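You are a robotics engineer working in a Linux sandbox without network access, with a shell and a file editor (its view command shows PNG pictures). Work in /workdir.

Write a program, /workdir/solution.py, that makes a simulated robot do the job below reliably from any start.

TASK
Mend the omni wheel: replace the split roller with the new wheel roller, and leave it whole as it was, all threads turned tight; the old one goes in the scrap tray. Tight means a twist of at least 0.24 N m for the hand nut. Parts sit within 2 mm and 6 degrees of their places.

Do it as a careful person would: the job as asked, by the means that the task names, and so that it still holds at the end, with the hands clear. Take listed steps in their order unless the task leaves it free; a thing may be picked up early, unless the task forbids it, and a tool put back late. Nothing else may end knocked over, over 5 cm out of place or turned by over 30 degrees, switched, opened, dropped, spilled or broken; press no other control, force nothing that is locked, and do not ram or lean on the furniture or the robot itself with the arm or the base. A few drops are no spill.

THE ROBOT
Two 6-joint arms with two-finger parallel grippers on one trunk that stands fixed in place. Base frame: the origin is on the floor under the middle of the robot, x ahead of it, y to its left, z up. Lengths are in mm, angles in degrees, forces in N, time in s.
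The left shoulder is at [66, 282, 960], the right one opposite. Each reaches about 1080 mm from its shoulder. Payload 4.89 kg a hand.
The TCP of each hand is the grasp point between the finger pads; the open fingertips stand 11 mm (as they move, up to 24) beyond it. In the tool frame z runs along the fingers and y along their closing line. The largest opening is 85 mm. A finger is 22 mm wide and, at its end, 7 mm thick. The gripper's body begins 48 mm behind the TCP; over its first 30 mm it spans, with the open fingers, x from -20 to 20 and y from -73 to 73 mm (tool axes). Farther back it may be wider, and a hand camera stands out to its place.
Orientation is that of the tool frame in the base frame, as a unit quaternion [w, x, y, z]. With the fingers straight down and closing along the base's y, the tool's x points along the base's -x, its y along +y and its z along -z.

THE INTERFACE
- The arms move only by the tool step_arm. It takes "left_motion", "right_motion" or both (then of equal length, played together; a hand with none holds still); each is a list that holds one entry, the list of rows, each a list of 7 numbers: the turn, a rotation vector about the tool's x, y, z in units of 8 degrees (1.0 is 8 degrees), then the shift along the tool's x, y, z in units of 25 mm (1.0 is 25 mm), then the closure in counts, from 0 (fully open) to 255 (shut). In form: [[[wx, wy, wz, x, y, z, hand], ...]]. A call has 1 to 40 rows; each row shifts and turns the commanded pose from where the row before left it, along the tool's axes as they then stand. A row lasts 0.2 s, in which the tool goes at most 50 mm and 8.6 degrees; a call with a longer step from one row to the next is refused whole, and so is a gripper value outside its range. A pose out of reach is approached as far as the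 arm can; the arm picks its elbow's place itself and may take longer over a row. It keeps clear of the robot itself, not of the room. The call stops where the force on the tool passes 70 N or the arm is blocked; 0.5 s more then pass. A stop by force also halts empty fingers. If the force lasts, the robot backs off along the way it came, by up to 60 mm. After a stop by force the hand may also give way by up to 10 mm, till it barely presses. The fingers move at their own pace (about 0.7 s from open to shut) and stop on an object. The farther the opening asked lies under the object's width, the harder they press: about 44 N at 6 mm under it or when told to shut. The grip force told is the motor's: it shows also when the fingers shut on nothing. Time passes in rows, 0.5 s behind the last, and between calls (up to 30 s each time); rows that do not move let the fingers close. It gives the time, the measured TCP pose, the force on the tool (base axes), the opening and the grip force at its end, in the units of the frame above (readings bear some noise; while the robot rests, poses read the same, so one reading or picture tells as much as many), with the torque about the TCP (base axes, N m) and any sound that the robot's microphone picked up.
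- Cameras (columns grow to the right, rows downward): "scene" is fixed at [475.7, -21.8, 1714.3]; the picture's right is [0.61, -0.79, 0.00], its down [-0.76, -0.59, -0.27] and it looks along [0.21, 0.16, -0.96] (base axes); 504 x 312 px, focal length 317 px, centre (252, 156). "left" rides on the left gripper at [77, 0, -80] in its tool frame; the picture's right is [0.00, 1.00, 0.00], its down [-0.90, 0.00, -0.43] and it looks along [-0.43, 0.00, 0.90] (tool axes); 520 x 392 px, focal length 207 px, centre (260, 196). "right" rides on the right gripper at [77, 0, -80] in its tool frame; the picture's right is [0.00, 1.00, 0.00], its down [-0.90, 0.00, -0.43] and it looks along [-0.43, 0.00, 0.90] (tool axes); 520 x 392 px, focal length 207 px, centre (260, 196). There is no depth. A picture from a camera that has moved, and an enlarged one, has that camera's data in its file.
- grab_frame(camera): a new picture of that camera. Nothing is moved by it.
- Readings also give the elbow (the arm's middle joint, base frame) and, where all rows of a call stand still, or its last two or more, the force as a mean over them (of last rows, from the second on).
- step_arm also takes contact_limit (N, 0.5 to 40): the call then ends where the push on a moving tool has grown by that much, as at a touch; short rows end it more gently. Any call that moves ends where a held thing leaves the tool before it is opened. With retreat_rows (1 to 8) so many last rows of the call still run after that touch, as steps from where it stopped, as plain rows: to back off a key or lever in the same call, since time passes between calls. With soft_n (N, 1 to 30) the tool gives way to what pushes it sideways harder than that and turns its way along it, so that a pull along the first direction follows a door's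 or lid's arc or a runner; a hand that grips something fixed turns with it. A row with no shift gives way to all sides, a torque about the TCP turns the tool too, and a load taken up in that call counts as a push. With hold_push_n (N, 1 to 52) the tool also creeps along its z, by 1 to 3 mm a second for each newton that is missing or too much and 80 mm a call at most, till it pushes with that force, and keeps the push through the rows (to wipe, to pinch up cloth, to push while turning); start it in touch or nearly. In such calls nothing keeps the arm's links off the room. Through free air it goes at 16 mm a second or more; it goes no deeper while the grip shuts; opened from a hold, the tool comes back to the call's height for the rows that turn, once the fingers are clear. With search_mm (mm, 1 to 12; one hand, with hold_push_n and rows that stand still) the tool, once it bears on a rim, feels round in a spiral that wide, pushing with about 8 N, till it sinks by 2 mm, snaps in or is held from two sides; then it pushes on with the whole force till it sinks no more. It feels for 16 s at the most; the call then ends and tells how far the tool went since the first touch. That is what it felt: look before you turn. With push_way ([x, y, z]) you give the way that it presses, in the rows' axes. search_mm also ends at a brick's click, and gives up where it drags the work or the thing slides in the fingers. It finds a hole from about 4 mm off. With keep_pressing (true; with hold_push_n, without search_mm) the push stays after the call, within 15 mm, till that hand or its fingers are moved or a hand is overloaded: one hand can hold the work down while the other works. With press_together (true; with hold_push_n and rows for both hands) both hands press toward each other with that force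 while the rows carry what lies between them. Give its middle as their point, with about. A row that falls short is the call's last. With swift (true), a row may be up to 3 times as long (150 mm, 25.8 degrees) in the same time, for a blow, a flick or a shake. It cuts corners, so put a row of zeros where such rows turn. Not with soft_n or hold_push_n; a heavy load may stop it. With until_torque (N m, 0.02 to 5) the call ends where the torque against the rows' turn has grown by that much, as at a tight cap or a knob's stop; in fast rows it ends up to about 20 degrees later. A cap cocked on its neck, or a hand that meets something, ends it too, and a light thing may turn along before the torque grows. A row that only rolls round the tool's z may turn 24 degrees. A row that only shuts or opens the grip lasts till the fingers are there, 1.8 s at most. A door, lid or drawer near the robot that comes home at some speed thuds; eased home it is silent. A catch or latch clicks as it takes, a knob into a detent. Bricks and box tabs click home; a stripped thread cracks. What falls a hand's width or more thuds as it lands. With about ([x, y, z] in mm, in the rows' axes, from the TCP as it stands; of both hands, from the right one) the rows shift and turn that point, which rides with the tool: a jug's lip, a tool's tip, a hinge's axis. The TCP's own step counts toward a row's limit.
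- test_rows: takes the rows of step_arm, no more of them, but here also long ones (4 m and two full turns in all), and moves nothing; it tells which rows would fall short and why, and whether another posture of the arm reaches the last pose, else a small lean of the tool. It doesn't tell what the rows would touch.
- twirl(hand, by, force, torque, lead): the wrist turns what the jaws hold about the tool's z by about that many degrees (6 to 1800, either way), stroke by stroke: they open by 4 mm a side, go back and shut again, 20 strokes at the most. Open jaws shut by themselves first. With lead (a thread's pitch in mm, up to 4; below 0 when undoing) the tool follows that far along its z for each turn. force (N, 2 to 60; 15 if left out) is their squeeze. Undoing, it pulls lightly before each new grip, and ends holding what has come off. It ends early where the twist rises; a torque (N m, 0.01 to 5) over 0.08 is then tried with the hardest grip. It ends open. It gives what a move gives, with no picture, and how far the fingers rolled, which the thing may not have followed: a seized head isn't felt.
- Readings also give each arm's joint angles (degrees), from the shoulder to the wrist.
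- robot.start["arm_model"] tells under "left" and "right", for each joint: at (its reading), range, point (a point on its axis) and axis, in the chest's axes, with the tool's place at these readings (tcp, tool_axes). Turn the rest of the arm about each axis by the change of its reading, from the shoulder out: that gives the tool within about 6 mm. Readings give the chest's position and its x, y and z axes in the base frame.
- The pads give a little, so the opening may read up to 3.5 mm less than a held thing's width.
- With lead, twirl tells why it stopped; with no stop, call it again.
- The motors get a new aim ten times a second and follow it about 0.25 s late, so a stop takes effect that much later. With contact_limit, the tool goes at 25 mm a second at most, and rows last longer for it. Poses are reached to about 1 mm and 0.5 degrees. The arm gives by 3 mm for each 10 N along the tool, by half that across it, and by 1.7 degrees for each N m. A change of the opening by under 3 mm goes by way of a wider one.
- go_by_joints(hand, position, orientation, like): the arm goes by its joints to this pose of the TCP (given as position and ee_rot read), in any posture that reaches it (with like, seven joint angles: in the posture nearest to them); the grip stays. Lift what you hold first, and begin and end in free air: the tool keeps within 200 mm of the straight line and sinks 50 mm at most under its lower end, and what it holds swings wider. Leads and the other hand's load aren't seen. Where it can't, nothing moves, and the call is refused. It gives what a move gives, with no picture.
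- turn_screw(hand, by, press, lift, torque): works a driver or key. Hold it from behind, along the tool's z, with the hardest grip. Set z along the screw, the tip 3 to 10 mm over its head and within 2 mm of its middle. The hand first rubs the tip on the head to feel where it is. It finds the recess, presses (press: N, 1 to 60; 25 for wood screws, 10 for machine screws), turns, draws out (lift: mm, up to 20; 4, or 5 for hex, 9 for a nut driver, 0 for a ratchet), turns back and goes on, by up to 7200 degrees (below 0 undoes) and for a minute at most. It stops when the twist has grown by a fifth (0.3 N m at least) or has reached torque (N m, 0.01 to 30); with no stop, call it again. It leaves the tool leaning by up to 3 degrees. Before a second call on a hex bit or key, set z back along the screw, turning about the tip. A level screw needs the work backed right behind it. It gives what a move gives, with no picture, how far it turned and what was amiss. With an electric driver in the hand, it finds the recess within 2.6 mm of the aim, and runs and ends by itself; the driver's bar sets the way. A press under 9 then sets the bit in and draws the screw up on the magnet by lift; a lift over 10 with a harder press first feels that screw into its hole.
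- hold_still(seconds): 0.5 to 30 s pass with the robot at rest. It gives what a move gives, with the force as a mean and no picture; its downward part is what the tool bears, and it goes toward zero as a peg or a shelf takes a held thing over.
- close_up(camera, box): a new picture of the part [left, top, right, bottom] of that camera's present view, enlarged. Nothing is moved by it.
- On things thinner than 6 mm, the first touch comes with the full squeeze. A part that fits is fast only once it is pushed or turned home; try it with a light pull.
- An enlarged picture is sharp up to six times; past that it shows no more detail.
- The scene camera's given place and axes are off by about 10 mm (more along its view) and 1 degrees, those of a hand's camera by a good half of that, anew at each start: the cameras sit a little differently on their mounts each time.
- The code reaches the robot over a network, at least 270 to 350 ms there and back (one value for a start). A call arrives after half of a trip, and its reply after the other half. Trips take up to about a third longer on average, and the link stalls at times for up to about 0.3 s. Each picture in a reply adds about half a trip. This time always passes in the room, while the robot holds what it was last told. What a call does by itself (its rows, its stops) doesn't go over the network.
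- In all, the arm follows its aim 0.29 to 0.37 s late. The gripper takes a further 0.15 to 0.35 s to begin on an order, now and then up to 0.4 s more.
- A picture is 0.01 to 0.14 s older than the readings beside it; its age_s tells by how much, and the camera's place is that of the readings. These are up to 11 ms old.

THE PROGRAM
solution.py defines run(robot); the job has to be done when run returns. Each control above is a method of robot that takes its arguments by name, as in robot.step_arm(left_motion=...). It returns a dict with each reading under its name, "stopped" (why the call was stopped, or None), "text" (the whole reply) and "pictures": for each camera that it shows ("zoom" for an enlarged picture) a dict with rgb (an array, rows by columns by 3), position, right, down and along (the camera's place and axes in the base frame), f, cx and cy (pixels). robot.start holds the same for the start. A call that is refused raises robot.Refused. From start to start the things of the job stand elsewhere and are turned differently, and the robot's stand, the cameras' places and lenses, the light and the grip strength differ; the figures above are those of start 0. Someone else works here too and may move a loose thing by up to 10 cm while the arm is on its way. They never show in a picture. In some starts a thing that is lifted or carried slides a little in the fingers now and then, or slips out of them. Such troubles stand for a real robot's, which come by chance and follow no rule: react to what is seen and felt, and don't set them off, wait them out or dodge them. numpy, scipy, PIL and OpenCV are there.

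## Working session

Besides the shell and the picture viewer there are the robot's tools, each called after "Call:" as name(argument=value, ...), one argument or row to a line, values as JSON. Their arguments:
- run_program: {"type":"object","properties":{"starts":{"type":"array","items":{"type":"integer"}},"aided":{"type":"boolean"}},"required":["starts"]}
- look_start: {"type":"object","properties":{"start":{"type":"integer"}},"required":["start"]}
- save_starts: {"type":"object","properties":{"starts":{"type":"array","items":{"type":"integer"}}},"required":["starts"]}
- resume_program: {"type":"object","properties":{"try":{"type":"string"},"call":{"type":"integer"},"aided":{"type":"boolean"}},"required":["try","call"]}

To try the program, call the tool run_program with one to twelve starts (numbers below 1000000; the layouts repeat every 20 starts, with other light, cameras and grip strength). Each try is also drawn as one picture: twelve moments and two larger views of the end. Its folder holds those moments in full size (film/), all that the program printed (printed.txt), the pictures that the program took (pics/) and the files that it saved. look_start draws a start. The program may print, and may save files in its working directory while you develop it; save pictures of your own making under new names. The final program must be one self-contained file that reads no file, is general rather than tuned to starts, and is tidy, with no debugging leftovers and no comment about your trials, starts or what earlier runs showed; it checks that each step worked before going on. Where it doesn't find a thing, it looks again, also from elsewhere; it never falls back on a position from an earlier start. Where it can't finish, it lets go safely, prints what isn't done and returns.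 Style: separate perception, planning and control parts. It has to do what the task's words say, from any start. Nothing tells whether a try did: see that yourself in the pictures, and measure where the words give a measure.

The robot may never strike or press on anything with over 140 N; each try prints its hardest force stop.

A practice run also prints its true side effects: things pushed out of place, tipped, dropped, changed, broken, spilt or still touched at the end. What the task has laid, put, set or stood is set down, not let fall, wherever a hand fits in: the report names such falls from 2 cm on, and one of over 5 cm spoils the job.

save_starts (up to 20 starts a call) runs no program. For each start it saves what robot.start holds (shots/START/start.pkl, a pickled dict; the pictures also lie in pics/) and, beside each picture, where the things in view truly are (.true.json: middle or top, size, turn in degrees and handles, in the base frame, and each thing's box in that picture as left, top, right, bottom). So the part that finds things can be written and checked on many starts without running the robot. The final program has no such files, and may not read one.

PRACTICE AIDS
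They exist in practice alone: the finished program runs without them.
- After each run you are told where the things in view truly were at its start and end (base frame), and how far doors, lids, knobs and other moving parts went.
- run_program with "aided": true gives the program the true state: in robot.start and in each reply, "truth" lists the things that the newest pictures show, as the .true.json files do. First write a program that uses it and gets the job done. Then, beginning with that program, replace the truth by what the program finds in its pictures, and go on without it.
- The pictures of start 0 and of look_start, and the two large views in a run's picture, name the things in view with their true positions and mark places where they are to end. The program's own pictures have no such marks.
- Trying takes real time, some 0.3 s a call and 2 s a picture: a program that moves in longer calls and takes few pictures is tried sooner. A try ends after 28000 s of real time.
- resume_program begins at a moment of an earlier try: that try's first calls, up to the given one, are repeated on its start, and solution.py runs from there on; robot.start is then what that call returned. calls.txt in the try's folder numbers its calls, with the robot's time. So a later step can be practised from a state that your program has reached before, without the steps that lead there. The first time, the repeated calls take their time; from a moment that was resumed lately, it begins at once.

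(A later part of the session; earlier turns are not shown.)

```bash
cd /workdir && ls && wc -l src/*
```

```text
an1.py
b.sh
e1.py
e2.py
e3.py
e4.py
e5.py
e6.py
ed.py
ev.py
good_022
good_024
good_029
lg.py
lib0.py
lint.py
main.py
mk.sh
mock.py
mont.py
pics
pk.py
rect.py
runs
shots
solution.py
src
start0
t10.py
t11.py
t12.py
t13.py
t14.py
t15.py
t16.py
t17.py
t18.py
t19.py
t2.py
t20.py
t21.py
t22.py
t23.py
t24.py
t25.py
t26.py
t3.py
t4.py
t5.py
t6.py
t7.py
t8.py
t9.py
t_cal.py
t_dim.py
t_dim2.py
t_lib.py
tools_list.py
v
vw.py
x_dbg.py
x_drop.py
x_drop2.py
x_full.py
x_main.py
x_slip.py
x_slip2.py
x_t.py
x_util.py
  119 src/00_head.py
  129 src/10_parts.py
  419 src/20_vision.py
  108 src/30_plan.py
  136 src/40_hand.py
  612 src/50_job.py
 1523 total
```

```bash
cd /workdir && cat src/00_head.py src/10_parts.py src/30_plan.py
```

```text
"""Replace the split roller of an omni wheel.

One hand (the worker) strips the wheel, swaps the roller and builds the wheel up
again; the other (the helper) holds the wheel down while the cap is pulled off.
Lengths are in mm, angles in degrees, forces in N, torques in N m.
"""
from dataclasses import dataclass, replace
from functools import partial

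import cv2
import numpy as np
from scipy import ndimage
from scipy.optimize import least_squares
from scipy.spatial.transform import Rotation

UP = np.array([0.0, 0.0, 1.0])
SHUT = 255.0
MOST_ROWS = 40


class Failure(Exception):
    """A step could not be done."""


class Mishap(Exception):
    """A part slipped or did not get to its place; it has to be found and taken again."""


# =============================================================================
# Geometry
# =============================================================================

def turn(axis, degrees):
    return Rotation.from_euler(axis, degrees, degrees=True).as_matrix()


def heading(degrees):
    return turn("z", degrees)[:, 0]


def bearing(vector):
    return float(np.degrees(np.arctan2(vector[1], vector[0])))


def nearest(angle, to, period=360.0):
    """The angle, shifted by whole periods to lie as near as it can to another."""
    return to + (angle - to + period / 2) % period - period / 2


def flat_distance(a, b):
    return float(np.hypot(a[0] - b[0], a[1] - b[1]))


def passing_distance(start, end, point):
    """How near the straight way from start to end comes to a point, seen from above."""
    way = at_height(end - start, 0)
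    return flat_distance(start + way * np.clip((point - start) @ way / (way @ way + 1e-9), 0, 1), point)


def at_height(point, z):
    return np.array([point[0], point[1], z], float)


@dataclass(frozen=True)
class Pose:
    """A frame in the base frame: its origin p and its axes, the columns of R."""
    p: np.ndarray
    R: np.ndarray

    @staticmethod
    def level(p, yaw=0.0):
        return Pose(np.array(p, float), turn("z", yaw))

    @property
    def yaw(self):
        return bearing(self.R[:, 0])

    @property
    def tilt(self):
        return float(np.degrees(np.arccos(np.clip(self.R[2, 2], -1, 1))))

    def __matmul__(self, other):
        return Pose(self.outer(other.p), self.R @ other.R)

    def inverse(self):
        return Pose(-self.p @ self.R, self.R.T)

    def outer(self, points):
        return np.asarray(points) @ self.R.T + self.p

    def inner(self, points):
        return (np.asarray(points) - self.p) @ self.R

    def shifted(self, offset):
        return Pose(self.p + offset, self.R)

    def no_lower_than(self, z):
        return Pose(at_height(self.p, max(self.p[2], z)), self.R)

    def nudged(self, step):
        """Shifted by step[:3] and turned by the rotation vector step[3:], in its own axes."""
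        return self @ Pose(np.array(step[:3], float),
                           Rotation.from_rotvec(step[3:], degrees=True).as_matrix())


def fingertip(width):
    """How far the fingertips stand beyond the TCP at this opening."""
    return float(np.interp(width, [0, 28, 36, 45, 57, 70, 85], [24, 24, 23.2, 21.9, 19.5, 16, 11]))


def tool_at(point, yaw, pitch=0.0):
    """The tool pointing down; its camera is behind it as it heads along yaw."""
    return Pose(np.array(point, float), turn("z", yaw) @ np.diag([-1.0, 1.0, -1.0]) @ turn("y", pitch))


def closure_for(width):
    return float(np.clip(3 * (85.2 - width), 0, SHUT))


# =============================================================================
# The parts
# =============================================================================

class Shape:
    """A body lofted through closed rings of points."""

    def __init__(self, rings, top_rim_only=False):
        self.rings = np.array(rings, float)
        self.top_rim_only = top_rim_only
        self.along = np.roll(self.rings, -1, axis=1) - self.rings
        self.middles = self.rings + self.along / 2
        self.across = np.diff(self.rings, axis=0)
        axis = self.rings[-1].mean(0) - self.rings[0].mean(0)
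        end = np.broadcast_to(axis, self.rings[:1].shape)
        walls = np.cross(self.along[:-1], np.diff(self.middles, axis=0))
        normals = np.concatenate([-end, walls, end])
        self.normals = normals / np.linalg.norm(normals, axis=-1, keepdims=True)

    def outline(self, eye):
        """Points, directions and outward normals of the edges that bound it, seen from eye."""
        sight = eye - self.middles
        below = np.sum(self.normals[:-1] * sight, -1) > 0
        above = np.sum(self.normals[1:] * sight, -1) > 0
        rim = below != above
        if self.top_rim_only:
            facing = np.sum(self.normals[-2] * sight[-1], -1) / np.linalg.norm(sight[-1], axis=-1)
            rim[:-1] = False
            rim[-1] |= facing > 0.2
            return self.middles[rim], self.along[rim], self.normals[:-1][rim]
        walls, before = self.normals[1:-1], np.roll(self.normals[1:-1], 1, axis=1)
        points = self.rings[:-1] + self.across / 2
        side = ((np.sum(walls * (eye - points), -1) > 0)
                != (np.sum(before * (eye - points), -1) > 0))
        return (np.concatenate([self.middles[rim], points[side]]),
                np.concatenate([self.along[rim], self.across[side]]),
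                np.concatenate([(self.normals[:-1] + self.normals[1:])[rim], (walls + before)[side]]))


def ring(radius, z, count=72):
    """A level ring; radius is a number or a function of the angle."""
    angles = np.arange(count) * 360.0 / count
    r = radius(angles) if callable(radius) else radius
    return np.stack([r * np.cos(np.radians(angles)), r * np.sin(np.radians(angles)),
                     np.full(count, float(z))], -1)


def spoked_ring(z):
    """The outline that hub and cover share; the x axis passes through a roller's bay."""
    corners = np.array([(68.3, -17.75), (52.3, -17.75), (37.0, -11.45), (37.0, 11.45), (52.3, 17.75),
                        (68.3, 17.75), *(70.65 * heading(a)[:2] for a in (18.5, 22.5, 26.5)),
                        (turn("z", 45) @ [68.3, -17.75, 0])[:2]])
    bay = np.concatenate([np.linspace(a, b, int(np.linalg.norm(b - a) / 2) + 1, endpoint=False)
                          for a, b in zip(corners, corners[1:])])
    bay = np.column_stack([bay, np.full(len(bay), float(z))])
    return np.concatenate([bay @ turn("z", 45 * k).T for k in range(8)])


def nut_ring(z, inset=0.0):
    return ring(lambda a: 17.2 + 0.65 * np.cos(np.radians(12 * a)) - inset, z, 144)


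def sprocket_ring(z):
    return ring(lambda a: np.interp(abs(nearest(a, 0, 22.5)), [0, 2.8, 5.6, 8.4, 11.25],
                                    [28.0, 25.3, 23.7, 23.2, 22.85]), z, 128)


def oblong(length, width):
    return np.array([[1, 1, 0], [-1, 1, 0], [-1, -1, 0], [1, -1, 0]]) * [length / 2, width / 2, 0]


@dataclass(frozen=True, eq=False)
class Part:
    """What is known of a thing. Its origin is the middle of its underside, or a roller's middle."""
    name: str
    colour: str
    footprint: np.ndarray        # its outline from above ...
    waist: float                 # ... at this height over the origin
    period: float                # it looks the same when turned by this much
    shape: Shape = None
    width: float = 0.0           # between the fingers
    opening: float = 0.0         # of the fingers as they come down round it
    grip: float = 0.0            # the TCP's height over the origin
    seat: Pose = None            # its place in the hub's frame
    underside: float = 0.0       # how far it reaches below the origin

    @property
    def radius(self):
        return float(np.linalg.norm(self.footprint[:, :2], axis=1).max())

    def tipped(self, pose, lean):
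        """The pose, turned by a rotation vector about the middle of the part's waist."""
        return pose.nudged([0, 0, self.waist, *lean]).nudged([0, 0, -self.waist, 0, 0, 0])


BARREL = Shape([ring(10.9 - 1.9 * t * t, 16.2 * t, 48)[:, [2, 0, 1]] for t in np.linspace(-1, 1, 25)])

CAP = Part("hub cap", "red", ring(11, 0), 7, 360,
           Shape([ring(10.9, z) for z in np.linspace(1, 11, 10)] + [ring(9.95, 13.7)]),
           width=22, opening=36, grip=26.5, seat=Pose.level([0, 0, 49.5]))
NUT = Part("hand nut", "yellow", nut_ring(0), 9, 30,
           Shape([nut_ring(3.4, 1.1), nut_ring(4.5), nut_ring(8.7), nut_ring(12.9), nut_ring(14, 1.1)]),
           width=35.3, opening=48, grip=26.5, seat=Pose.level([0, 0, 34]))
SPROCKET = Part("sprocket", "black", sprocket_ring(0), 2, 22.5,
                Shape([sprocket_ring(1), sprocket_ring(3)]),
                width=30, opening=42, grip=30, seat=Pose.level([0, 0, 18]))
COVER = Part("cover", "grey", spoked_ring(0), 5, 45,
             Shape([spoked_ring(0), spoked_ring(7)], top_rim_only=True),
             width=40, opening=52, grip=32.5, seat=Pose.level([0, 0, 0]))
NEW_ROLLER = Part("new roller", "green", oblong(33, 20), 0, 180, BARREL,
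                  width=21.5, opening=29, grip=21.5, seat=Pose.level([62, 0, -3], 90), underside=11)
OLD_ROLLER = replace(NEW_ROLLER, name="split roller", colour="olive")
HUB = Part("hub", "grey", spoked_ring(0), 0, 45,
           Shape([spoked_ring(-8), spoked_ring(0)], top_rim_only=True))
TRAY = Part("scrap tray", "red", oblong(110, 90), 24, 180)

HUB_HEIGHT = 27.0        # of the hub's top face, the origin of its frame, over the bench
SHAFT_LENGTH = 58.0      # over that face
CRADLE_HEIGHT = 17.0     # of the new roller's middle over the bench
CRADLE_RADIUS = 33.0
TRAY_FLOOR = 4.0
CAP_TOP = 64.2
THREAD_LENGTH = 10.5


def bay_middle(hub, bay):
    return hub.outer(turn("z", 45 * bay) @ NEW_ROLLER.seat.p)


# =============================================================================
# Planning
# =============================================================================

USUAL_BENCH_Z = 740.0    # where the search for the wheel begins
HIGH_Z = 1095.0          # the hands are over everything that stands on the bench
HOLD_DOWN_WIDTH = 63.0
STACK = (CAP, NUT, SPROCKET, COVER)
WHEEL_TOUR = ((150, 0, 50, 230), (150, 0, 0, 180), (60, 0, 0, 180), (0, 20, -30, 190),
              (-30, 0, 0, 180), (-120, 0, 0, 180), (-120, -10, -50, 230))


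def viewpoint(hand, point, swing, pitch, aside, distance):
    """The tool pose from which the camera looks at the point; swing is from the easy yaw."""
    yaw = hand.easy_yaw(point) + hand.sign * swing
    axes = tool_at(point, yaw, pitch).R
    camera = point + aside * heading(yaw + 90) - distance * axes @ [-0.431, 0, 0.902]
    return Pose(camera - axes @ [77, 0, -80], axes)


def parking_pose(hand):
    return tool_at([420, 400 * hand.sign, HIGH_Z], 0)


def grasp_pose(hand, part, pose, things=()):
    """Where the tool takes the part: a roller across its barrel, the nut by two lobes a side.

    Where the yaw is free, it keeps the fingers off the things, (point, radius) pairs.
    """
    def room(yaw):
        fingers = [pose.p + side * (part.opening / 2 + 7) * heading(yaw + 90) for side in (1, -1)]
        return min([24] + [flat_distance(finger, point) - radius for finger in fingers for point, radius in things])

    yaw = hand.easy_yaw(pose.p)
    if part is NUT:
        yaw = nearest(pose.yaw + NUT.period / 2, yaw, NUT.period)
    if part.shape is BARREL:
        yaw = nearest(pose.yaw, yaw, 180)
    else:
        yaw = max(yaw + np.array([0, 30, -30, 60, -60, 90]), key=room)
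    return tool_at(pose.p + part.grip * UP, yaw)


def hold_down_pose(helper, hub):
    """The helper leans in from its side, its fingertips on two opposite spokes of the cover."""
    yaw = nearest(hub.yaw + HUB.period / 2, -55.0 * helper.sign, HUB.period)
    axes = tool_at(hub.p, yaw, -47).R
    return Pose(hub.p + 7.5 * UP - heading(yaw) - axes @ [11, 0, fingertip(HOLD_DOWN_WIDTH)], axes)


def choose_spots(views, hand, wheel, things, parts):
    """For each part a place on bare bench near the wheel, with room for the hand all round.

    things are (point, radius) pairs of the low things known. Whatever else isn't bench may be
    tall or may be the bench's edge, and gets a wider berth.
    """
    chart = Map(views, wheel, 420, 4.0)
    bare = ndimage.binary_closing(chart.mask("bench") > 0.4, iterations=1)
    room = np.full(bare.shape, np.inf)
    for point, radius in things:
        bare |= chart.distance(point) < radius + 18
        room = np.minimum(room, chart.distance(point) - radius)
    berth = ndimage.distance_transform_edt(bare) * chart.cell
    reach = chart.distance(hand.base)
    effort = 0.05 * chart.distance(wheel) + np.interp(reach, [0, 400, 790, 870, 1300], [400, 0, 0, 10, 440])
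    spots = {}
    for part in sorted(parts, key=lambda part: -part.radius):
        spare = np.minimum(berth - max(80, part.radius + 25), room - max(52, part.radius + 15))
        _, spots[part] = chart.peak(np.minimum(spare, 8) - effort)
        room = np.minimum(room, chart.distance(spots[part]) - part.radius)
    return spots




def choose_lane(views, hand, wheel):
    """A place on the bench, with the yaw along which the tool has room to lean far forward and back."""
    chart = Map(views, wheel, 600, 5.0)
    bare, lanes = chart.mask("bench") > 0.4, []
    room = np.minimum(ndimage.distance_transform_edt(bare) * chart.cell / 95, 1)
    for yaw in hand.easy_yaw(wheel) + np.array([0, 25, -25, 50, -50, 75]):
        clear = chart.share(bare, chart.stencil(oblong(480, 150) + [90, 0, 0], yaw, 340))
        awkward = (chart.distance(hand.base) < 420) | (chart.distance(hand.base - 240 * heading(yaw)) > 820)
        score, point = chart.peak(clear + room - awkward)
        lanes.append((score, Pose.level(point, yaw)))
    return max(lanes, key=lambda item: item[0])[1]


def plan_roll(hand, part, pose, lane):
    """How to turn a fallen part toward upright: the part as the fingers take it, and the tool's poses
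    as it takes it and as it sets it down in the lane.

    The fingers close across the slope and then lean forward. That isn't enough for a part that lies
    upside down: it is first moved to the lane, where they can take it leaning back.
    """
    pinched = part if part is COVER else replace(part, width=2 * part.radius - 1, opening=2 * part.radius + 12)
    middle = pose.outer([0, 0, 16 if part is COVER else part.waist])
    if pose.tilt < 165:
        easy = hand.easy_yaw(middle)
        yaw = easy + np.clip(nearest(bearing(-pose.R[:, 2]) - easy, 0), -165, 165)
        first, last = 0, min(pose.tilt, 65)
    else:
        yaw = lane.yaw
        first, last = (-40, 65) if flat_distance(middle, lane.p) < 40 else (0, 0)
    tip = at_height(middle, max(middle[2] - 4.5, lane.p[2] + 2))
    pick = tool_at(tip, yaw, first).nudged([first / 4, 0, -fingertip(pinched.width), 0, 0, 0])
    place = tool_at(lane.p, lane.yaw, last).nudged([*-pick.inner(middle), 0, 0, 0])
    return pinched, pick, place
```

```bash
cd /workdir && cat src/50_job.py
```

```text
# =============================================================================
# The job
# =============================================================================

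HOVER = 42.0             # the tool looks at a part from this far over its grasp
STROKE = 300.0           # the nut's turn with each grip
TIGHT = 0.38             # the twist aimed for, well over the 0.24 N m asked
ASLANT = 7.0             # a part that leans more than this is first set upright
TRIES = 5


class Job:
    """The steps of the repair, with what is known of the bench."""

    def __init__(self, robot):
        self.robot = robot
        self.hands = [Hand(robot, "left"), Hand(robot, "right")]
        self.eyes = {hand: Eye(hand) for hand in self.hands}
        self.hand, self.helper = self.hands
        self.hub = None          # its x axis passes through the split roller's bay
        self.first_yaw = None    # the hub's, as it was found
        self.where = {}          # each thing's pose as last known
        self.held = None         # the pose of the worker's load in its tool frame
        self.holding_down = False

    def steps(self):
        return [("find the wheel, the new roller and the tray", self.survey),
                *((f"take off the {part.name}", partial(self.lay_aside, part)) for part in STACK),
                ("put the split roller in the scrap tray", partial(self.shift, OLD_ROLLER, self.scrap)),
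                ("fit the new roller", partial(self.shift, NEW_ROLLER, self.fit_roller)),
                ("put back the cover", partial(self.shift, COVER, self.fit_on_square)),
                ("put back the sprocket", partial(self.shift, SPROCKET, self.fit_on_square)),
                ("screw the hand nut tight", partial(self.shift, NUT, self.fit_nut)),
                ("push on the hub cap", partial(self.shift, CAP, self.fit_cap)),
                ("check the wheel and the tray", self.final_check)]

    @property
    def eye(self):
        return self.eyes[self.hand]

    @property
    def bench_z(self):
        return self.hub.p[2] - HUB_HEIGHT

    def seat(self, part):
        return self.hub @ part.seat

    def mounted(self, part):
        return flat_distance(self.where[part].p, self.seat(part).p) < 6

    def things(self, but=None):
        """The middle and the radius of each thing known."""
        return [(self.hub.p, HUB.radius)] + [(pose.p, CRADLE_RADIUS if part is NEW_ROLLER else part.radius)
                                             for part, pose in self.where.items() if part is not but]

    def loose_grasp(self, part):
        return grasp_pose(self.hand, part, self.where[part], self.things(but=part))

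    # --- looking -------------------------------------------------------------

    def wheel_sightings(self):
        """Likely places of the wheel: from the first pictures, then from other viewpoints."""
        def scene(reply):
            view = View(reply["pictures"]["scene"])
            return view.balance(view.bench_colour())

        def likely(views):
            found = sorted((spot_wheel(view, USUAL_BENCH_Z) for view in views), key=lambda item: -item[0])
            return [point for score, point in found if score > 0.55]

        yield from likely([scene(self.robot.start)])
        yield from likely([eye.look() for eye in self.eyes.values()])
        for hand, other in zip(self.hands, self.hands[::-1]):
            for x, y in ((500, 300), (700, 150), (500, 0)):
                other.move(parking_pose(other))
                hand.move(tool_at([x, y * hand.sign, HIGH_Z], 0))
                yield from likely([self.eyes[hand].look(), scene(self.robot.grab_frame(camera="scene"))])

    def find_wheel(self):
        for hand in self.hands:
            hand.move(hand.pose.no_lower_than(HIGH_Z))
        for point in self.wheel_sightings():
            self.hand, self.helper = self.hands if point[1] > -150 else self.hands[::-1]
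            self.helper.move(parking_pose(self.helper))
            self.hand.move(viewpoint(self.hand, point, 150, 10, 0, 440))
            self.eye.look()
            pose, share = measure_wheel(self.eye.look(point, 135), point, (-40, -20, 0, 20, 40))
            if share > 0.5:
                return pose
        raise Failure("the wheel is nowhere to be seen")

    def survey(self):
        """Find the wheel, learn the camera's mount from views all round it, find the split roller."""
        self.hub = self.find_wheel()
        for _ in range(2):
            views, poses = [], []
            for station in WHEEL_TOUR:
                self.hand.move(viewpoint(self.hand, self.hub.p + 25 * UP, *station))
                view = self.eye.look(self.hub.p, 100)
                pose, share = measure_wheel(view, self.hub.p, (-12, 0, 12))
                if share > 0.5:
                    views.append(view)
                    poses.append(pose)
            if len(views) < 5:
                continue
            _, self.hub, _ = calibrate([self.eye.correct(view) for view in views], poses)
            error, hub, share = calibrate([self.eye.correct(view) for view in views], poses, self.feel_height())
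            greens = green_shares(views, hub)
            if share > 0.6 and np.min(greens) < 0.3 and np.sort(greens)[1] > 0.5:
                self.eye.mount_error = error
                self.hub = hub @ Pose.level([0, 0, 0], 45 * np.argmin(greens))
                self.first_yaw = self.hub.yaw
                self.where = {part: self.seat(part) for part in (*STACK, OLD_ROLLER)}
                for part in (NEW_ROLLER, TRAY):
                    self.where[part] = self.search(part, self.hub.p)
                return
        raise Failure("the wheel and its split roller can't be made out")

    def feel_height(self):
        """The hub's height, by a touch of the fingertips on the cap."""
        self.hand.set_opening(4)
        touch = tool_at(self.hub.p + (CAP_TOP + fingertip(4)) * UP, self.hand.yaw)
        self.travel(touch.shifted(12 * UP))
        short = self.lower(touch, 3)
        if abs(short) > 6:
            raise Failure("the hub cap is not where it was seen")
        return self.hub.p[2] + short

    def overlook(self, point):
        """Two whole pictures from high over a point of the bench, taken from opposite sides."""
        swings = sorted((-90, 90), key=lambda swing: abs(
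            self.hand.easy_yaw(point) + self.hand.sign * swing - self.hand.yaw))
        views = []
        for swing in swings:
            self.travel(viewpoint(self.hand, at_height(point, self.bench_z), swing, 10, 0, 470))
            views.append(self.eye.look())
        return views

    def pick_out(self, views, part, point):
        """The part's rough pose on the bench round that point if the views show it, else None."""
        height = CRADLE_HEIGHT if part is NEW_ROLLER else part.underside
        near = Pose.level(at_height(point, self.bench_z + height), self.where.get(part, self.hub).yaw)
        shunned = [(self.hub.p, HUB.radius + 8)] + [(pose.p, other.radius) for other, pose in self.where.items()
                                                    if other.colour == part.colour and other is not part]
        score, pose = match_part(views, part, near, 330, 2.5, shunned, "bench")
        return pose if score > 0.35 else None

    def search(self, part, near):
        """Seek a thing on the bench, from over the place where it should be and then all round."""
        around = [self.hub.p + 160 * heading(angle) for angle in (180, 90, 270, 0)]
        for point in (near, self.hub.p, *around):
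            pose = self.pick_out(self.overlook(point), part, point)
            if pose:
                return pose
        raise Failure(f"the {part.name} is nowhere to be seen")

    def views_round(self, point, distance, radius):
        views = []
        for swing in (120, 0, -120):
            self.travel(viewpoint(self.hand, point, swing, 0, 0, distance))
            views.append(self.eye.look(point, radius))
        return views

    def find_again(self, part):
        """Seek a loose part that is not where it was last known, on top of the wheel or on the bench."""
        last, on_top = self.where[part], None
        if flat_distance(last.p, self.hub.p) < HUB.radius + 80:
            on_top = spot_on_top(self.views_round(self.hub.p + 15 * UP, 240, 125), part, self.hub, last.yaw)
        return on_top or self.search(part, last.p)

    def find_fallen(self, part):
        """Seek a part that has fallen, and see which way up it lies."""
        rough = self.find_again(part)
        if part.shape is BARREL:
            return rough
        views = self.views_round(rough.p + 10 * UP, 215, part.radius + 50)
        return measure_fallen(views, part, rough, self.bench_z) or rough

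    def locate(self, part):
        """Hover over a part that lies loose and measure it; follow it if it has been moved."""
        for _ in range(4):
            guess = self.where[part]
            self.travel(self.loose_grasp(part).shifted(HOVER * UP))
            pose = measure_part(self.eye.look(guess.p, part.radius + 28), part, guess, 22)
            self.where[part] = pose or self.find_again(part)
            if pose and flat_distance(pose.p, guess.p) < 6 and abs(nearest(pose.yaw - guess.yaw, 0)) < 15:
                return
        raise Mishap(f"the {part.name} doesn't lie so that it can be taken")

    def measure_hub(self, view):
        rim = COVER if self.mounted(COVER) else HUB
        pose, share = fit_pose([view], rim, self.hub, reaches=(4.0, 2.0, 1.0, 0.5))
        if share > 0.35:
            self.hub = Pose.level(at_height(pose.p, self.hub.p[2]), pose.yaw)
        return share > 0.35

    def look_at_wheel(self, swings=(0, 90, -90)):
        """A view from over the wheel, which also renews the hub's pose."""
        for swing in swings:
            self.travel(viewpoint(self.hand, self.hub.p + 25 * UP, swing, 0, 0, 185))
            view = self.eye.look(self.hub.p + 5 * UP, 88)
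            if self.measure_hub(view):
                return view
        raise Failure("the wheel is not on its stand as it was")

    def find_in_wheel(self, part):
        """The part's pose if it is on the shaft or, for a roller, in the bay; else None."""
        if part.shape is not BARREL:
            poses = (measure_on_shaft(self.look_at_wheel((swing, swing + 20)), part, self.seat(part))
                     for swing in (0, 90))
            return next(filter(None, poses), None)
        to_bay = self.hand.sign * nearest(self.hub.yaw + 180 - self.hand.easy_yaw(self.hub.p), 0)
        view = self.look_at_wheel((np.clip(to_bay, -150, 150), 0))
        score, pose = match_part([view], part, self.seat(part), 10, 1.0)
        if score < 0.35:
            return None
        return measure_part(view, part, self.seat(part), 10) if part is NEW_ROLLER else self.seat(part)

    def free_spot(self, part):
        """A place for the part on the bench as it now is, with room left for those to follow."""
        views = self.overlook(self.hub.p)
        for thing in (NEW_ROLLER, TRAY):
            self.where[thing] = self.pick_out(views, thing, self.hub.p) or self.where[thing]
        waiting = [part] + [other for other in STACK if other is not part and self.mounted(other)]
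        return choose_spots(views, self.hand, at_height(self.hub.p, self.bench_z), self.things(), waiting)[part]

    # --- taking --------------------------------------------------------------

    def travel(self, target):
        """Go up, across and down. A load is carried low unless it has to pass over the shaft."""
        hand, start = self.hand, self.hand.pose
        if flat_distance(start.p, target.p) < 8:
            return hand.move(target)
        low = hand.load and passing_distance(start.p, target.p, self.hub.p) > hand.load.radius + 40
        level = max(self.hub.p[2] + (60 if low else 108), start.p[2], target.p[2])
        hand.move(start.no_lower_than(level), target.no_lower_than(level), target)

    def shift(self, part, put):
        """Take a part and put it in its next place; after a mishap find it and begin again."""
        for _ in range(TRIES):
            try:
                self.take(part)
                put(part)
                return
            except Mishap as mishap:
                print(f"{mishap}; looking for it")
                self.recover(part)
        raise Failure(f"the {part.name} keeps getting away")

    def recover(self, part):
        """Open the hand and see where the part has got to."""
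        last = self.hand.pose @ self.held if self.held else self.where[part]
        self.held = None
        self.hand.set_opening(part.opening)
        self.hand.rest(2)
        self.let_wheel_go()
        self.where[part] = Pose.level(at_height(last.p, self.bench_z + part.underside), last.yaw)
        self.where[part] = self.find_in_wheel(part) or self.find_fallen(part)

    def set_upright(self, part):
        """Roll over a part that has come to lie aslant, on its side or upside down."""
        lane = choose_lane(self.overlook(self.hub.p), self.hand, at_height(self.hub.p, self.bench_z))
        for _ in range(TRIES):
            pinched, pick, place = plan_roll(self.hand, part, self.where[part], lane)
            self.hand.set_opening(pinched.opening)
            self.close_on(pinched, pick)
            self.hand.creep(12, 6)
            self.travel(place.shifted(55 * UP))
            self.lower(place, 3)
            self.hand.release(pinched.opening)
            self.hand.move(self.hand.pose.nudged([0, 0, -40, 0, 0, 0]).shifted(15 * UP))
            self.where[part] = lane
            self.where[part] = self.find_fallen(part)
            if self.where[part].tilt < ASLANT:
                return
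        raise Failure(f"the {part.name} can't be set upright")

    def take(self, part):
        if self.where[part].tilt > ASLANT:
            self.set_upright(part)
        self.hand.set_opening(part.opening)
        if not self.mounted(part):
            self.locate(part)
            self.grasp(part, self.loose_grasp(part))
            return self.hand.creep(12, 6)
        pose = self.find_in_wheel(part)
        if pose is None:
            raise Mishap(f"the {part.name} is not in the wheel")
        self.where[part] = pose
        if part is CAP:
            self.pull_cap()
        elif part is NUT:
            self.unscrew_nut()
        else:
            self.grasp(part, grasp_pose(self.hand, part, pose))
        self.lift_clear(part)

    def close_on(self, part, pose):
        self.travel(pose.shifted(HOVER * UP))
        if self.hand.feel_to(pose.shifted(UP)) and self.hand.pose.p[2] > pose.p[2] + 3:
            raise Mishap(f"something is in the way of the {part.name}")
        self.hand.settle(pose)
        self.hand.grip(part)

    def grasp(self, part, pose):
        self.close_on(part, pose)
        self.held = self.hand.pose.inverse() @ self.where[part]

    def clearance(self, part):
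        """How far over its seat a part is clear of the wheel."""
        return 28.0 if part.shape is BARREL else SHAFT_LENGTH + 7 - part.seat.p[2]

    def height_over(self, pose):
        return (self.hand.pose @ self.held).p[2] - pose.p[2]

    def lift_clear(self, part):
        """Draw a part up out of the wheel; if the wheel comes along, let both down again."""
        start = self.hand.pose
        for step in (3, 70, 70):
            missing = self.clearance(part) - self.height_over(self.seat(part))
            if missing > 0:
                self.hand.creep(min(missing, step), 6)
            if self.hand.force[2] < -2.6:
                self.lower(start, 3)
                self.let_go(part)
                raise Mishap(f"the {part.name} sticks to the wheel")

    def comes_away(self):
        """Pull too weakly to lift the wheel; tells whether the gripped part follows."""
        self.hand.press(1, 3)
        before = self.hand.pose.p[2]
        self.hand.creep(5, 2)
        return self.hand.pose.p[2] > before + 3.5 and self.hand.force[2] > -2.3

    def hold_wheel_down(self):
        helper, pose = self.helper, hold_down_pose(self.helper, self.hub)
        back = -heading(helper.yaw_at(pose))
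        self.travel(tool_at(at_height(self.hub.p, 1000), bearing(back)))
        helper.set_opening(HOLD_DOWN_WIDTH)
        self.holding_down = True
        helper.move(pose.shifted(170 * back + 230 * UP), pose.shifted(45 * back + 85 * UP),
                    pose.shifted(14 * UP))
        helper.settle(pose.shifted(8 * UP))
        helper.creep(-10, 4)
        helper.press(15, 5, keep_pressing=True)
        if helper.force[2] < 10 or abs(helper.pose.p[2] - pose.p[2]) > 4:
            raise Mishap("the helping hand is not on the cover")
        return bearing(back)

    def let_wheel_go(self):
        if self.holding_down:
            pose = hold_down_pose(self.helper, self.hub)
            back = -heading(self.helper.yaw_at(pose))
            self.hand.move(self.hand.pose.no_lower_than(self.hub.p[2] + 125))
            self.helper.release(HOLD_DOWN_WIDTH + 12)
            self.helper.move(pose.shifted(16 * UP), pose.shifted(90 * back + 45 * UP),
                             pose.shifted(200 * back + 250 * UP), parking_pose(self.helper))
            self.holding_down = False

    def pull_cap(self):
        self.grasp(CAP, tool_at(self.where[CAP].p + CAP.grip * UP, self.hold_wheel_down()))
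        for newtons in (14, 16, 17):
            self.hand.press(newtons, 6, way=UP)
            if self.height_over(self.seat(CAP)) > 9:
                return self.let_wheel_go()
        raise Failure("the hub cap won't come off")

    def regrip_nut(self, end):
        """Take the nut anew with the wrist at one end (1 or -1) of its range."""
        hand, nut = self.hand, self.where[NUT]
        yaw = nearest(nut.yaw + NUT.period / 2, hand.easy_yaw(nut.p) + end * STROKE / 2, NUT.period)
        if hand.load:
            hand.release(NUT.opening)
        hand.roll(yaw - hand.yaw, 23)
        hand.settle(tool_at(nut.p + NUT.grip * UP, yaw))
        hand.grip(NUT)
        self.held = hand.pose.inverse() @ Pose.level(nut.p, hand.yaw - NUT.period / 2)

    def turn_nut(self, degrees, rate, **options):
        """Turn it and follow it along the thread; gives how far it rose."""
        before = self.hand.pose.p[2]
        self.hand.roll(degrees, rate, **options)
        rose = self.hand.pose.p[2] - before
        height = np.clip(self.where[NUT].p[2] + rose - self.seat(NUT).p[2], 0, THREAD_LENGTH + 2)
        self.where[NUT] = Pose.level(self.seat(NUT).p + height * UP, self.hand.yaw - NUT.period / 2)
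        return rose

    def unscrew_nut(self):
        over = grasp_pose(self.hand, NUT, self.where[NUT])
        self.travel(over.shifted(HOVER * UP))
        self.hand.feel_to(over)
        for _ in range(14):
            self.regrip_nut(-1)
            rose = self.turn_nut(STROKE, 22, hold_push_n=2)
            if (rose < 0.7 or self.height_over(self.seat(NUT)) > THREAD_LENGTH) and self.comes_away():
                return
        raise Failure("the hand nut won't come off")

    # --- putting -------------------------------------------------------------

    def bring(self, part, target, clear):
        """Carry the part to clear over the target, see how it sits in the fingers, and give the
        tool pose that puts it there."""
        hand = self.hand
        for _ in range(3):
            self.travel((target @ self.held.inverse()).shifted(clear * UP))
            expected = hand.pose @ self.held
            seen = measure_held(self.eye.look(expected.p + part.waist * UP, part.radius + 14), part, expected)
            self.held = hand.pose.inverse() @ seen
            if np.linalg.norm(seen.p - expected.p) < 2.5 and (expected.inverse() @ seen).tilt < 3:
                break
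        return target @ self.held.inverse()

    def lower(self, goal, newtons):
        """Let the load down to the goal until it bears; gives how far short of it that was."""
        for _ in range(3):
            self.hand.creep(min(goal.p[2] - self.hand.pose.p[2], 0) - 2, newtons, goal)
            if self.hand.force[2] > 0.4 * newtons or self.hand.pose.p[2] < goal.p[2] - 8:
                break
        return self.hand.pose.p[2] - goal.p[2]

    def let_go(self, part):
        pose = self.hand.pose @ self.held
        self.hand.release(part.opening)
        self.where[part], self.held = Pose.level(pose.p, pose.yaw), None

    def carried_pose(self, point):
        """The level pose that the load has at this point when the wrist is at ease."""
        return Pose.level(point, (tool_at(point, self.hand.easy_yaw(point)) @ self.held).yaw)

    def lay_aside(self, part):
        self.shift(part, partial(self.set_down, self.free_spot(part)))

    def set_down(self, spot, part):
        for _ in range(TRIES):
            target = self.carried_pose(spot + part.underside * UP)
            if self.lower(self.bring(part, target, 22), 4) < 5:
                self.let_go(part)
                self.where[part] = Pose.level(at_height(self.where[part].p, target.p[2]), self.where[part].yaw)
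                return self.locate(part)
            self.hand.creep(25, 6)
            spot = self.free_spot(part)
        raise Failure(f"there is no free place for the {part.name}")

    def tray_view(self):
        """A view of the tray, which also renews its pose."""
        for _ in range(4):
            tray = self.where[TRAY]
            self.travel(viewpoint(self.hand, tray.p + 15 * UP, 0, -15, 0, 200))
            view = self.eye.look(tray.p, 130)
            score, pose = match_part([view], TRAY, tray, 60, 2.0)
            self.where[TRAY] = pose if score > 0.5 else self.search(TRAY, tray.p)
            if score > 0.5 and flat_distance(pose.p, tray.p) < 25:
                return view
        raise Failure("the scrap tray can't be made out")

    def scrap_in_tray(self):
        view = self.tray_view()
        floor = self.where[TRAY].shifted((TRAY_FLOOR + OLD_ROLLER.underside) * UP)
        return match_part([view], OLD_ROLLER, floor, 45, 1.0)[0] > 0.25

    def scrap(self, part):
        for _ in range(TRIES):
            self.tray_view()
            tray = self.where[TRAY]
            point = tray.p + (TRAY_FLOOR + part.underside) * UP
            yaw = nearest(tray.yaw + 90, self.carried_pose(point).yaw, 180)
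            if self.lower(self.bring(part, Pose.level(point, yaw), 30), 4) < 8:
                self.let_go(part)
                if self.scrap_in_tray():
                    return
                raise Mishap("the split roller is not in the tray")
            self.hand.creep(20, 6)
        raise Failure("something is in the way in the scrap tray")

    def fit_roller(self, part):
        """Lower it between the forks, giving way as its pins find the notches. Where its barrel
        meets a fork, try a little further along."""
        def seat(offset):
            yaw = nearest(self.seat(part).yaw, self.carried_pose(self.seat(part).p).yaw, 180)
            return Pose.level(self.seat(part).outer([offset, 0, 0]), yaw)

        for offset in (0, 1, -1, 0, 2, -2, 3, -3):
            self.bring(part, seat(offset), self.clearance(part))
            self.measure_hub(self.eye.look(self.hub.outer([25, 0, 0]), 75))
            self.lower(seat(offset) @ self.held.inverse(), 2.5)
            for _ in range(3):
                if 1.5 < self.height_over(seat(offset)) < 8:
                    self.hand.press(3.5, 4)
            if self.height_over(seat(offset)) < 7:
                return self.confirm(part)
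            self.lift_clear(part)
        raise Failure("the new roller won't go into its forks")

    def slide_on(self, part, seat, allowed):
        """Lower a part over the shaft; tells whether it sank to within allowed of its seat."""
        goal = self.bring(part, seat, self.clearance(part))
        if self.lower(goal, 6) > allowed:
            self.hand.rest(10, hold_push_n=8, search_mm=3)
        if self.height_over(seat) > allowed:
            self.lift_clear(part)
            return False
        return True

    def fit_on_square(self, part):
        """The cover or the sprocket. It goes back turned as it was; failing that, a step further."""
        for steps in (0, 1, -1, 2, 0):
            yaw = nearest(self.hub.yaw + steps * part.period, self.carried_pose(self.hub.p).yaw, 90)
            if self.slide_on(part, Pose.level(self.seat(part).p, yaw), 2.5):
                return self.confirm(part)
        raise Failure(f"the {part.name} won't go on the shaft")

    def fit_nut(self, part):
        if not any(self.slide_on(part, self.carried_pose(self.seat(part).p), THREAD_LENGTH + 3)
                   for _ in range(TRIES)):
            raise Failure("the hand nut won't go on the shaft")
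        nut = self.hand.pose @ self.held
        self.where[NUT] = Pose.level(at_height(self.hub.p, nut.p[2]), nut.yaw)
        for _ in range(14):
            self.regrip_nut(1)
            self.turn_nut(-STROKE, 12, hold_push_n=4, until_torque=0.15)
            if self.hand.stopped and self.tighten():
                self.turn_wheel_back()
                return self.confirm(part)
        self.let_go(part)
        raise Mishap("the hand nut doesn't take the thread")

    def tighten(self):
        """Turn on in small steps; tells whether the nut is tight, not just turning stiffly."""
        hand, tight_readings = self.hand, 0
        for step in range(25):
            if hand.yaw < hand.easy_yaw(hand.pose.p) - 168 or (step > 8 and hand.twist < 0.1):
                return False
            self.turn_nut(-2.5, 1.5)
            if hand.twist > 0.25 and self.where[NUT].p[2] > self.seat(NUT).p[2] + 4.5:
                self.let_go(NUT)
                raise Mishap("the hand nut jams on the thread")
            tight_readings += hand.twist > TIGHT
            if tight_readings == 2:
                return True
        return False

    def turn_wheel_back(self):
        """Tightening takes the wheel round within its play on the stand; undo that by the held nut."""
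        for _ in range(3):
            seen = self.measure_hub(self.eye.look(self.hub.p + 5 * UP, 88))
            off = nearest(self.first_yaw - self.hub.yaw, 0)
            if not seen or not 0.4 < off < 5:
                return
            self.turn_nut(off, 0.7, hold_push_n=1)

    def fit_cap(self, part):
        seat = self.seat(part)
        for _ in range(TRIES):
            self.lower(self.bring(part, self.carried_pose(seat.p), self.clearance(part)), 4)
            for newtons in (20, 28):
                self.hand.press(newtons, 8)
                if self.hand.heard_snap:
                    break
            if self.hand.heard_snap or (self.height_over(seat) < 2 and not self.comes_away()):
                return self.confirm(part)
            self.lift_clear(part)
        raise Failure("the hub cap won't snap on")

    def confirm(self, part):
        """Let go of a part just fitted and see that it sits in its place."""
        self.let_go(part)
        pose = self.find_in_wheel(part)
        if pose is None or np.linalg.norm(pose.p - self.seat(part).p) > 2.2:
            raise Mishap(f"the {part.name} doesn't sit right")
        self.where[part] = pose

    def final_check(self):
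        views = [self.look_at_wheel((swing, swing + 20)) for swing in (0, 90, -90)]
        if np.min(green_shares(views, self.hub)) < 0.4:
            raise Failure("a roller is missing from the wheel")
        if not self.scrap_in_tray():
            self.shift(OLD_ROLLER, self.scrap)

    def withdraw(self):
        """Put down whatever is still held, and take both hands away."""
        def put_aside():
            part = self.hand.load
            if part and self.held and self.height_over(self.seat(part)) > self.clearance(part) - 3:
                self.set_down(self.free_spot(part), part)

        def let_down():
            if self.hand.load:
                self.lower(tool_at(at_height(self.hand.pose.p, self.bench_z + 20), self.hand.yaw), 4)
                self.hand.release(self.hand.load.opening)

        def rise():
            self.hand.move(self.hand.pose.no_lower_than(HIGH_Z), parking_pose(self.hand))

        for action in (put_aside, let_down, self.let_wheel_go, rise):
            try:
                action()
            except (Failure, Mishap, self.robot.Refused) as trouble:
                print(f"while withdrawing: {trouble}")


def run(robot):
    job = Job(robot)
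    to_do = job.steps()
    try:
        while to_do:
            to_do[0][1]()
            print(f"done: {to_do.pop(0)[0]}")
    except (Failure, Mishap, robot.Refused) as trouble:
        print(f"stopped because {trouble}")
        print("not done: " + "; ".join(name for name, _ in to_do))
    job.withdraw()
```

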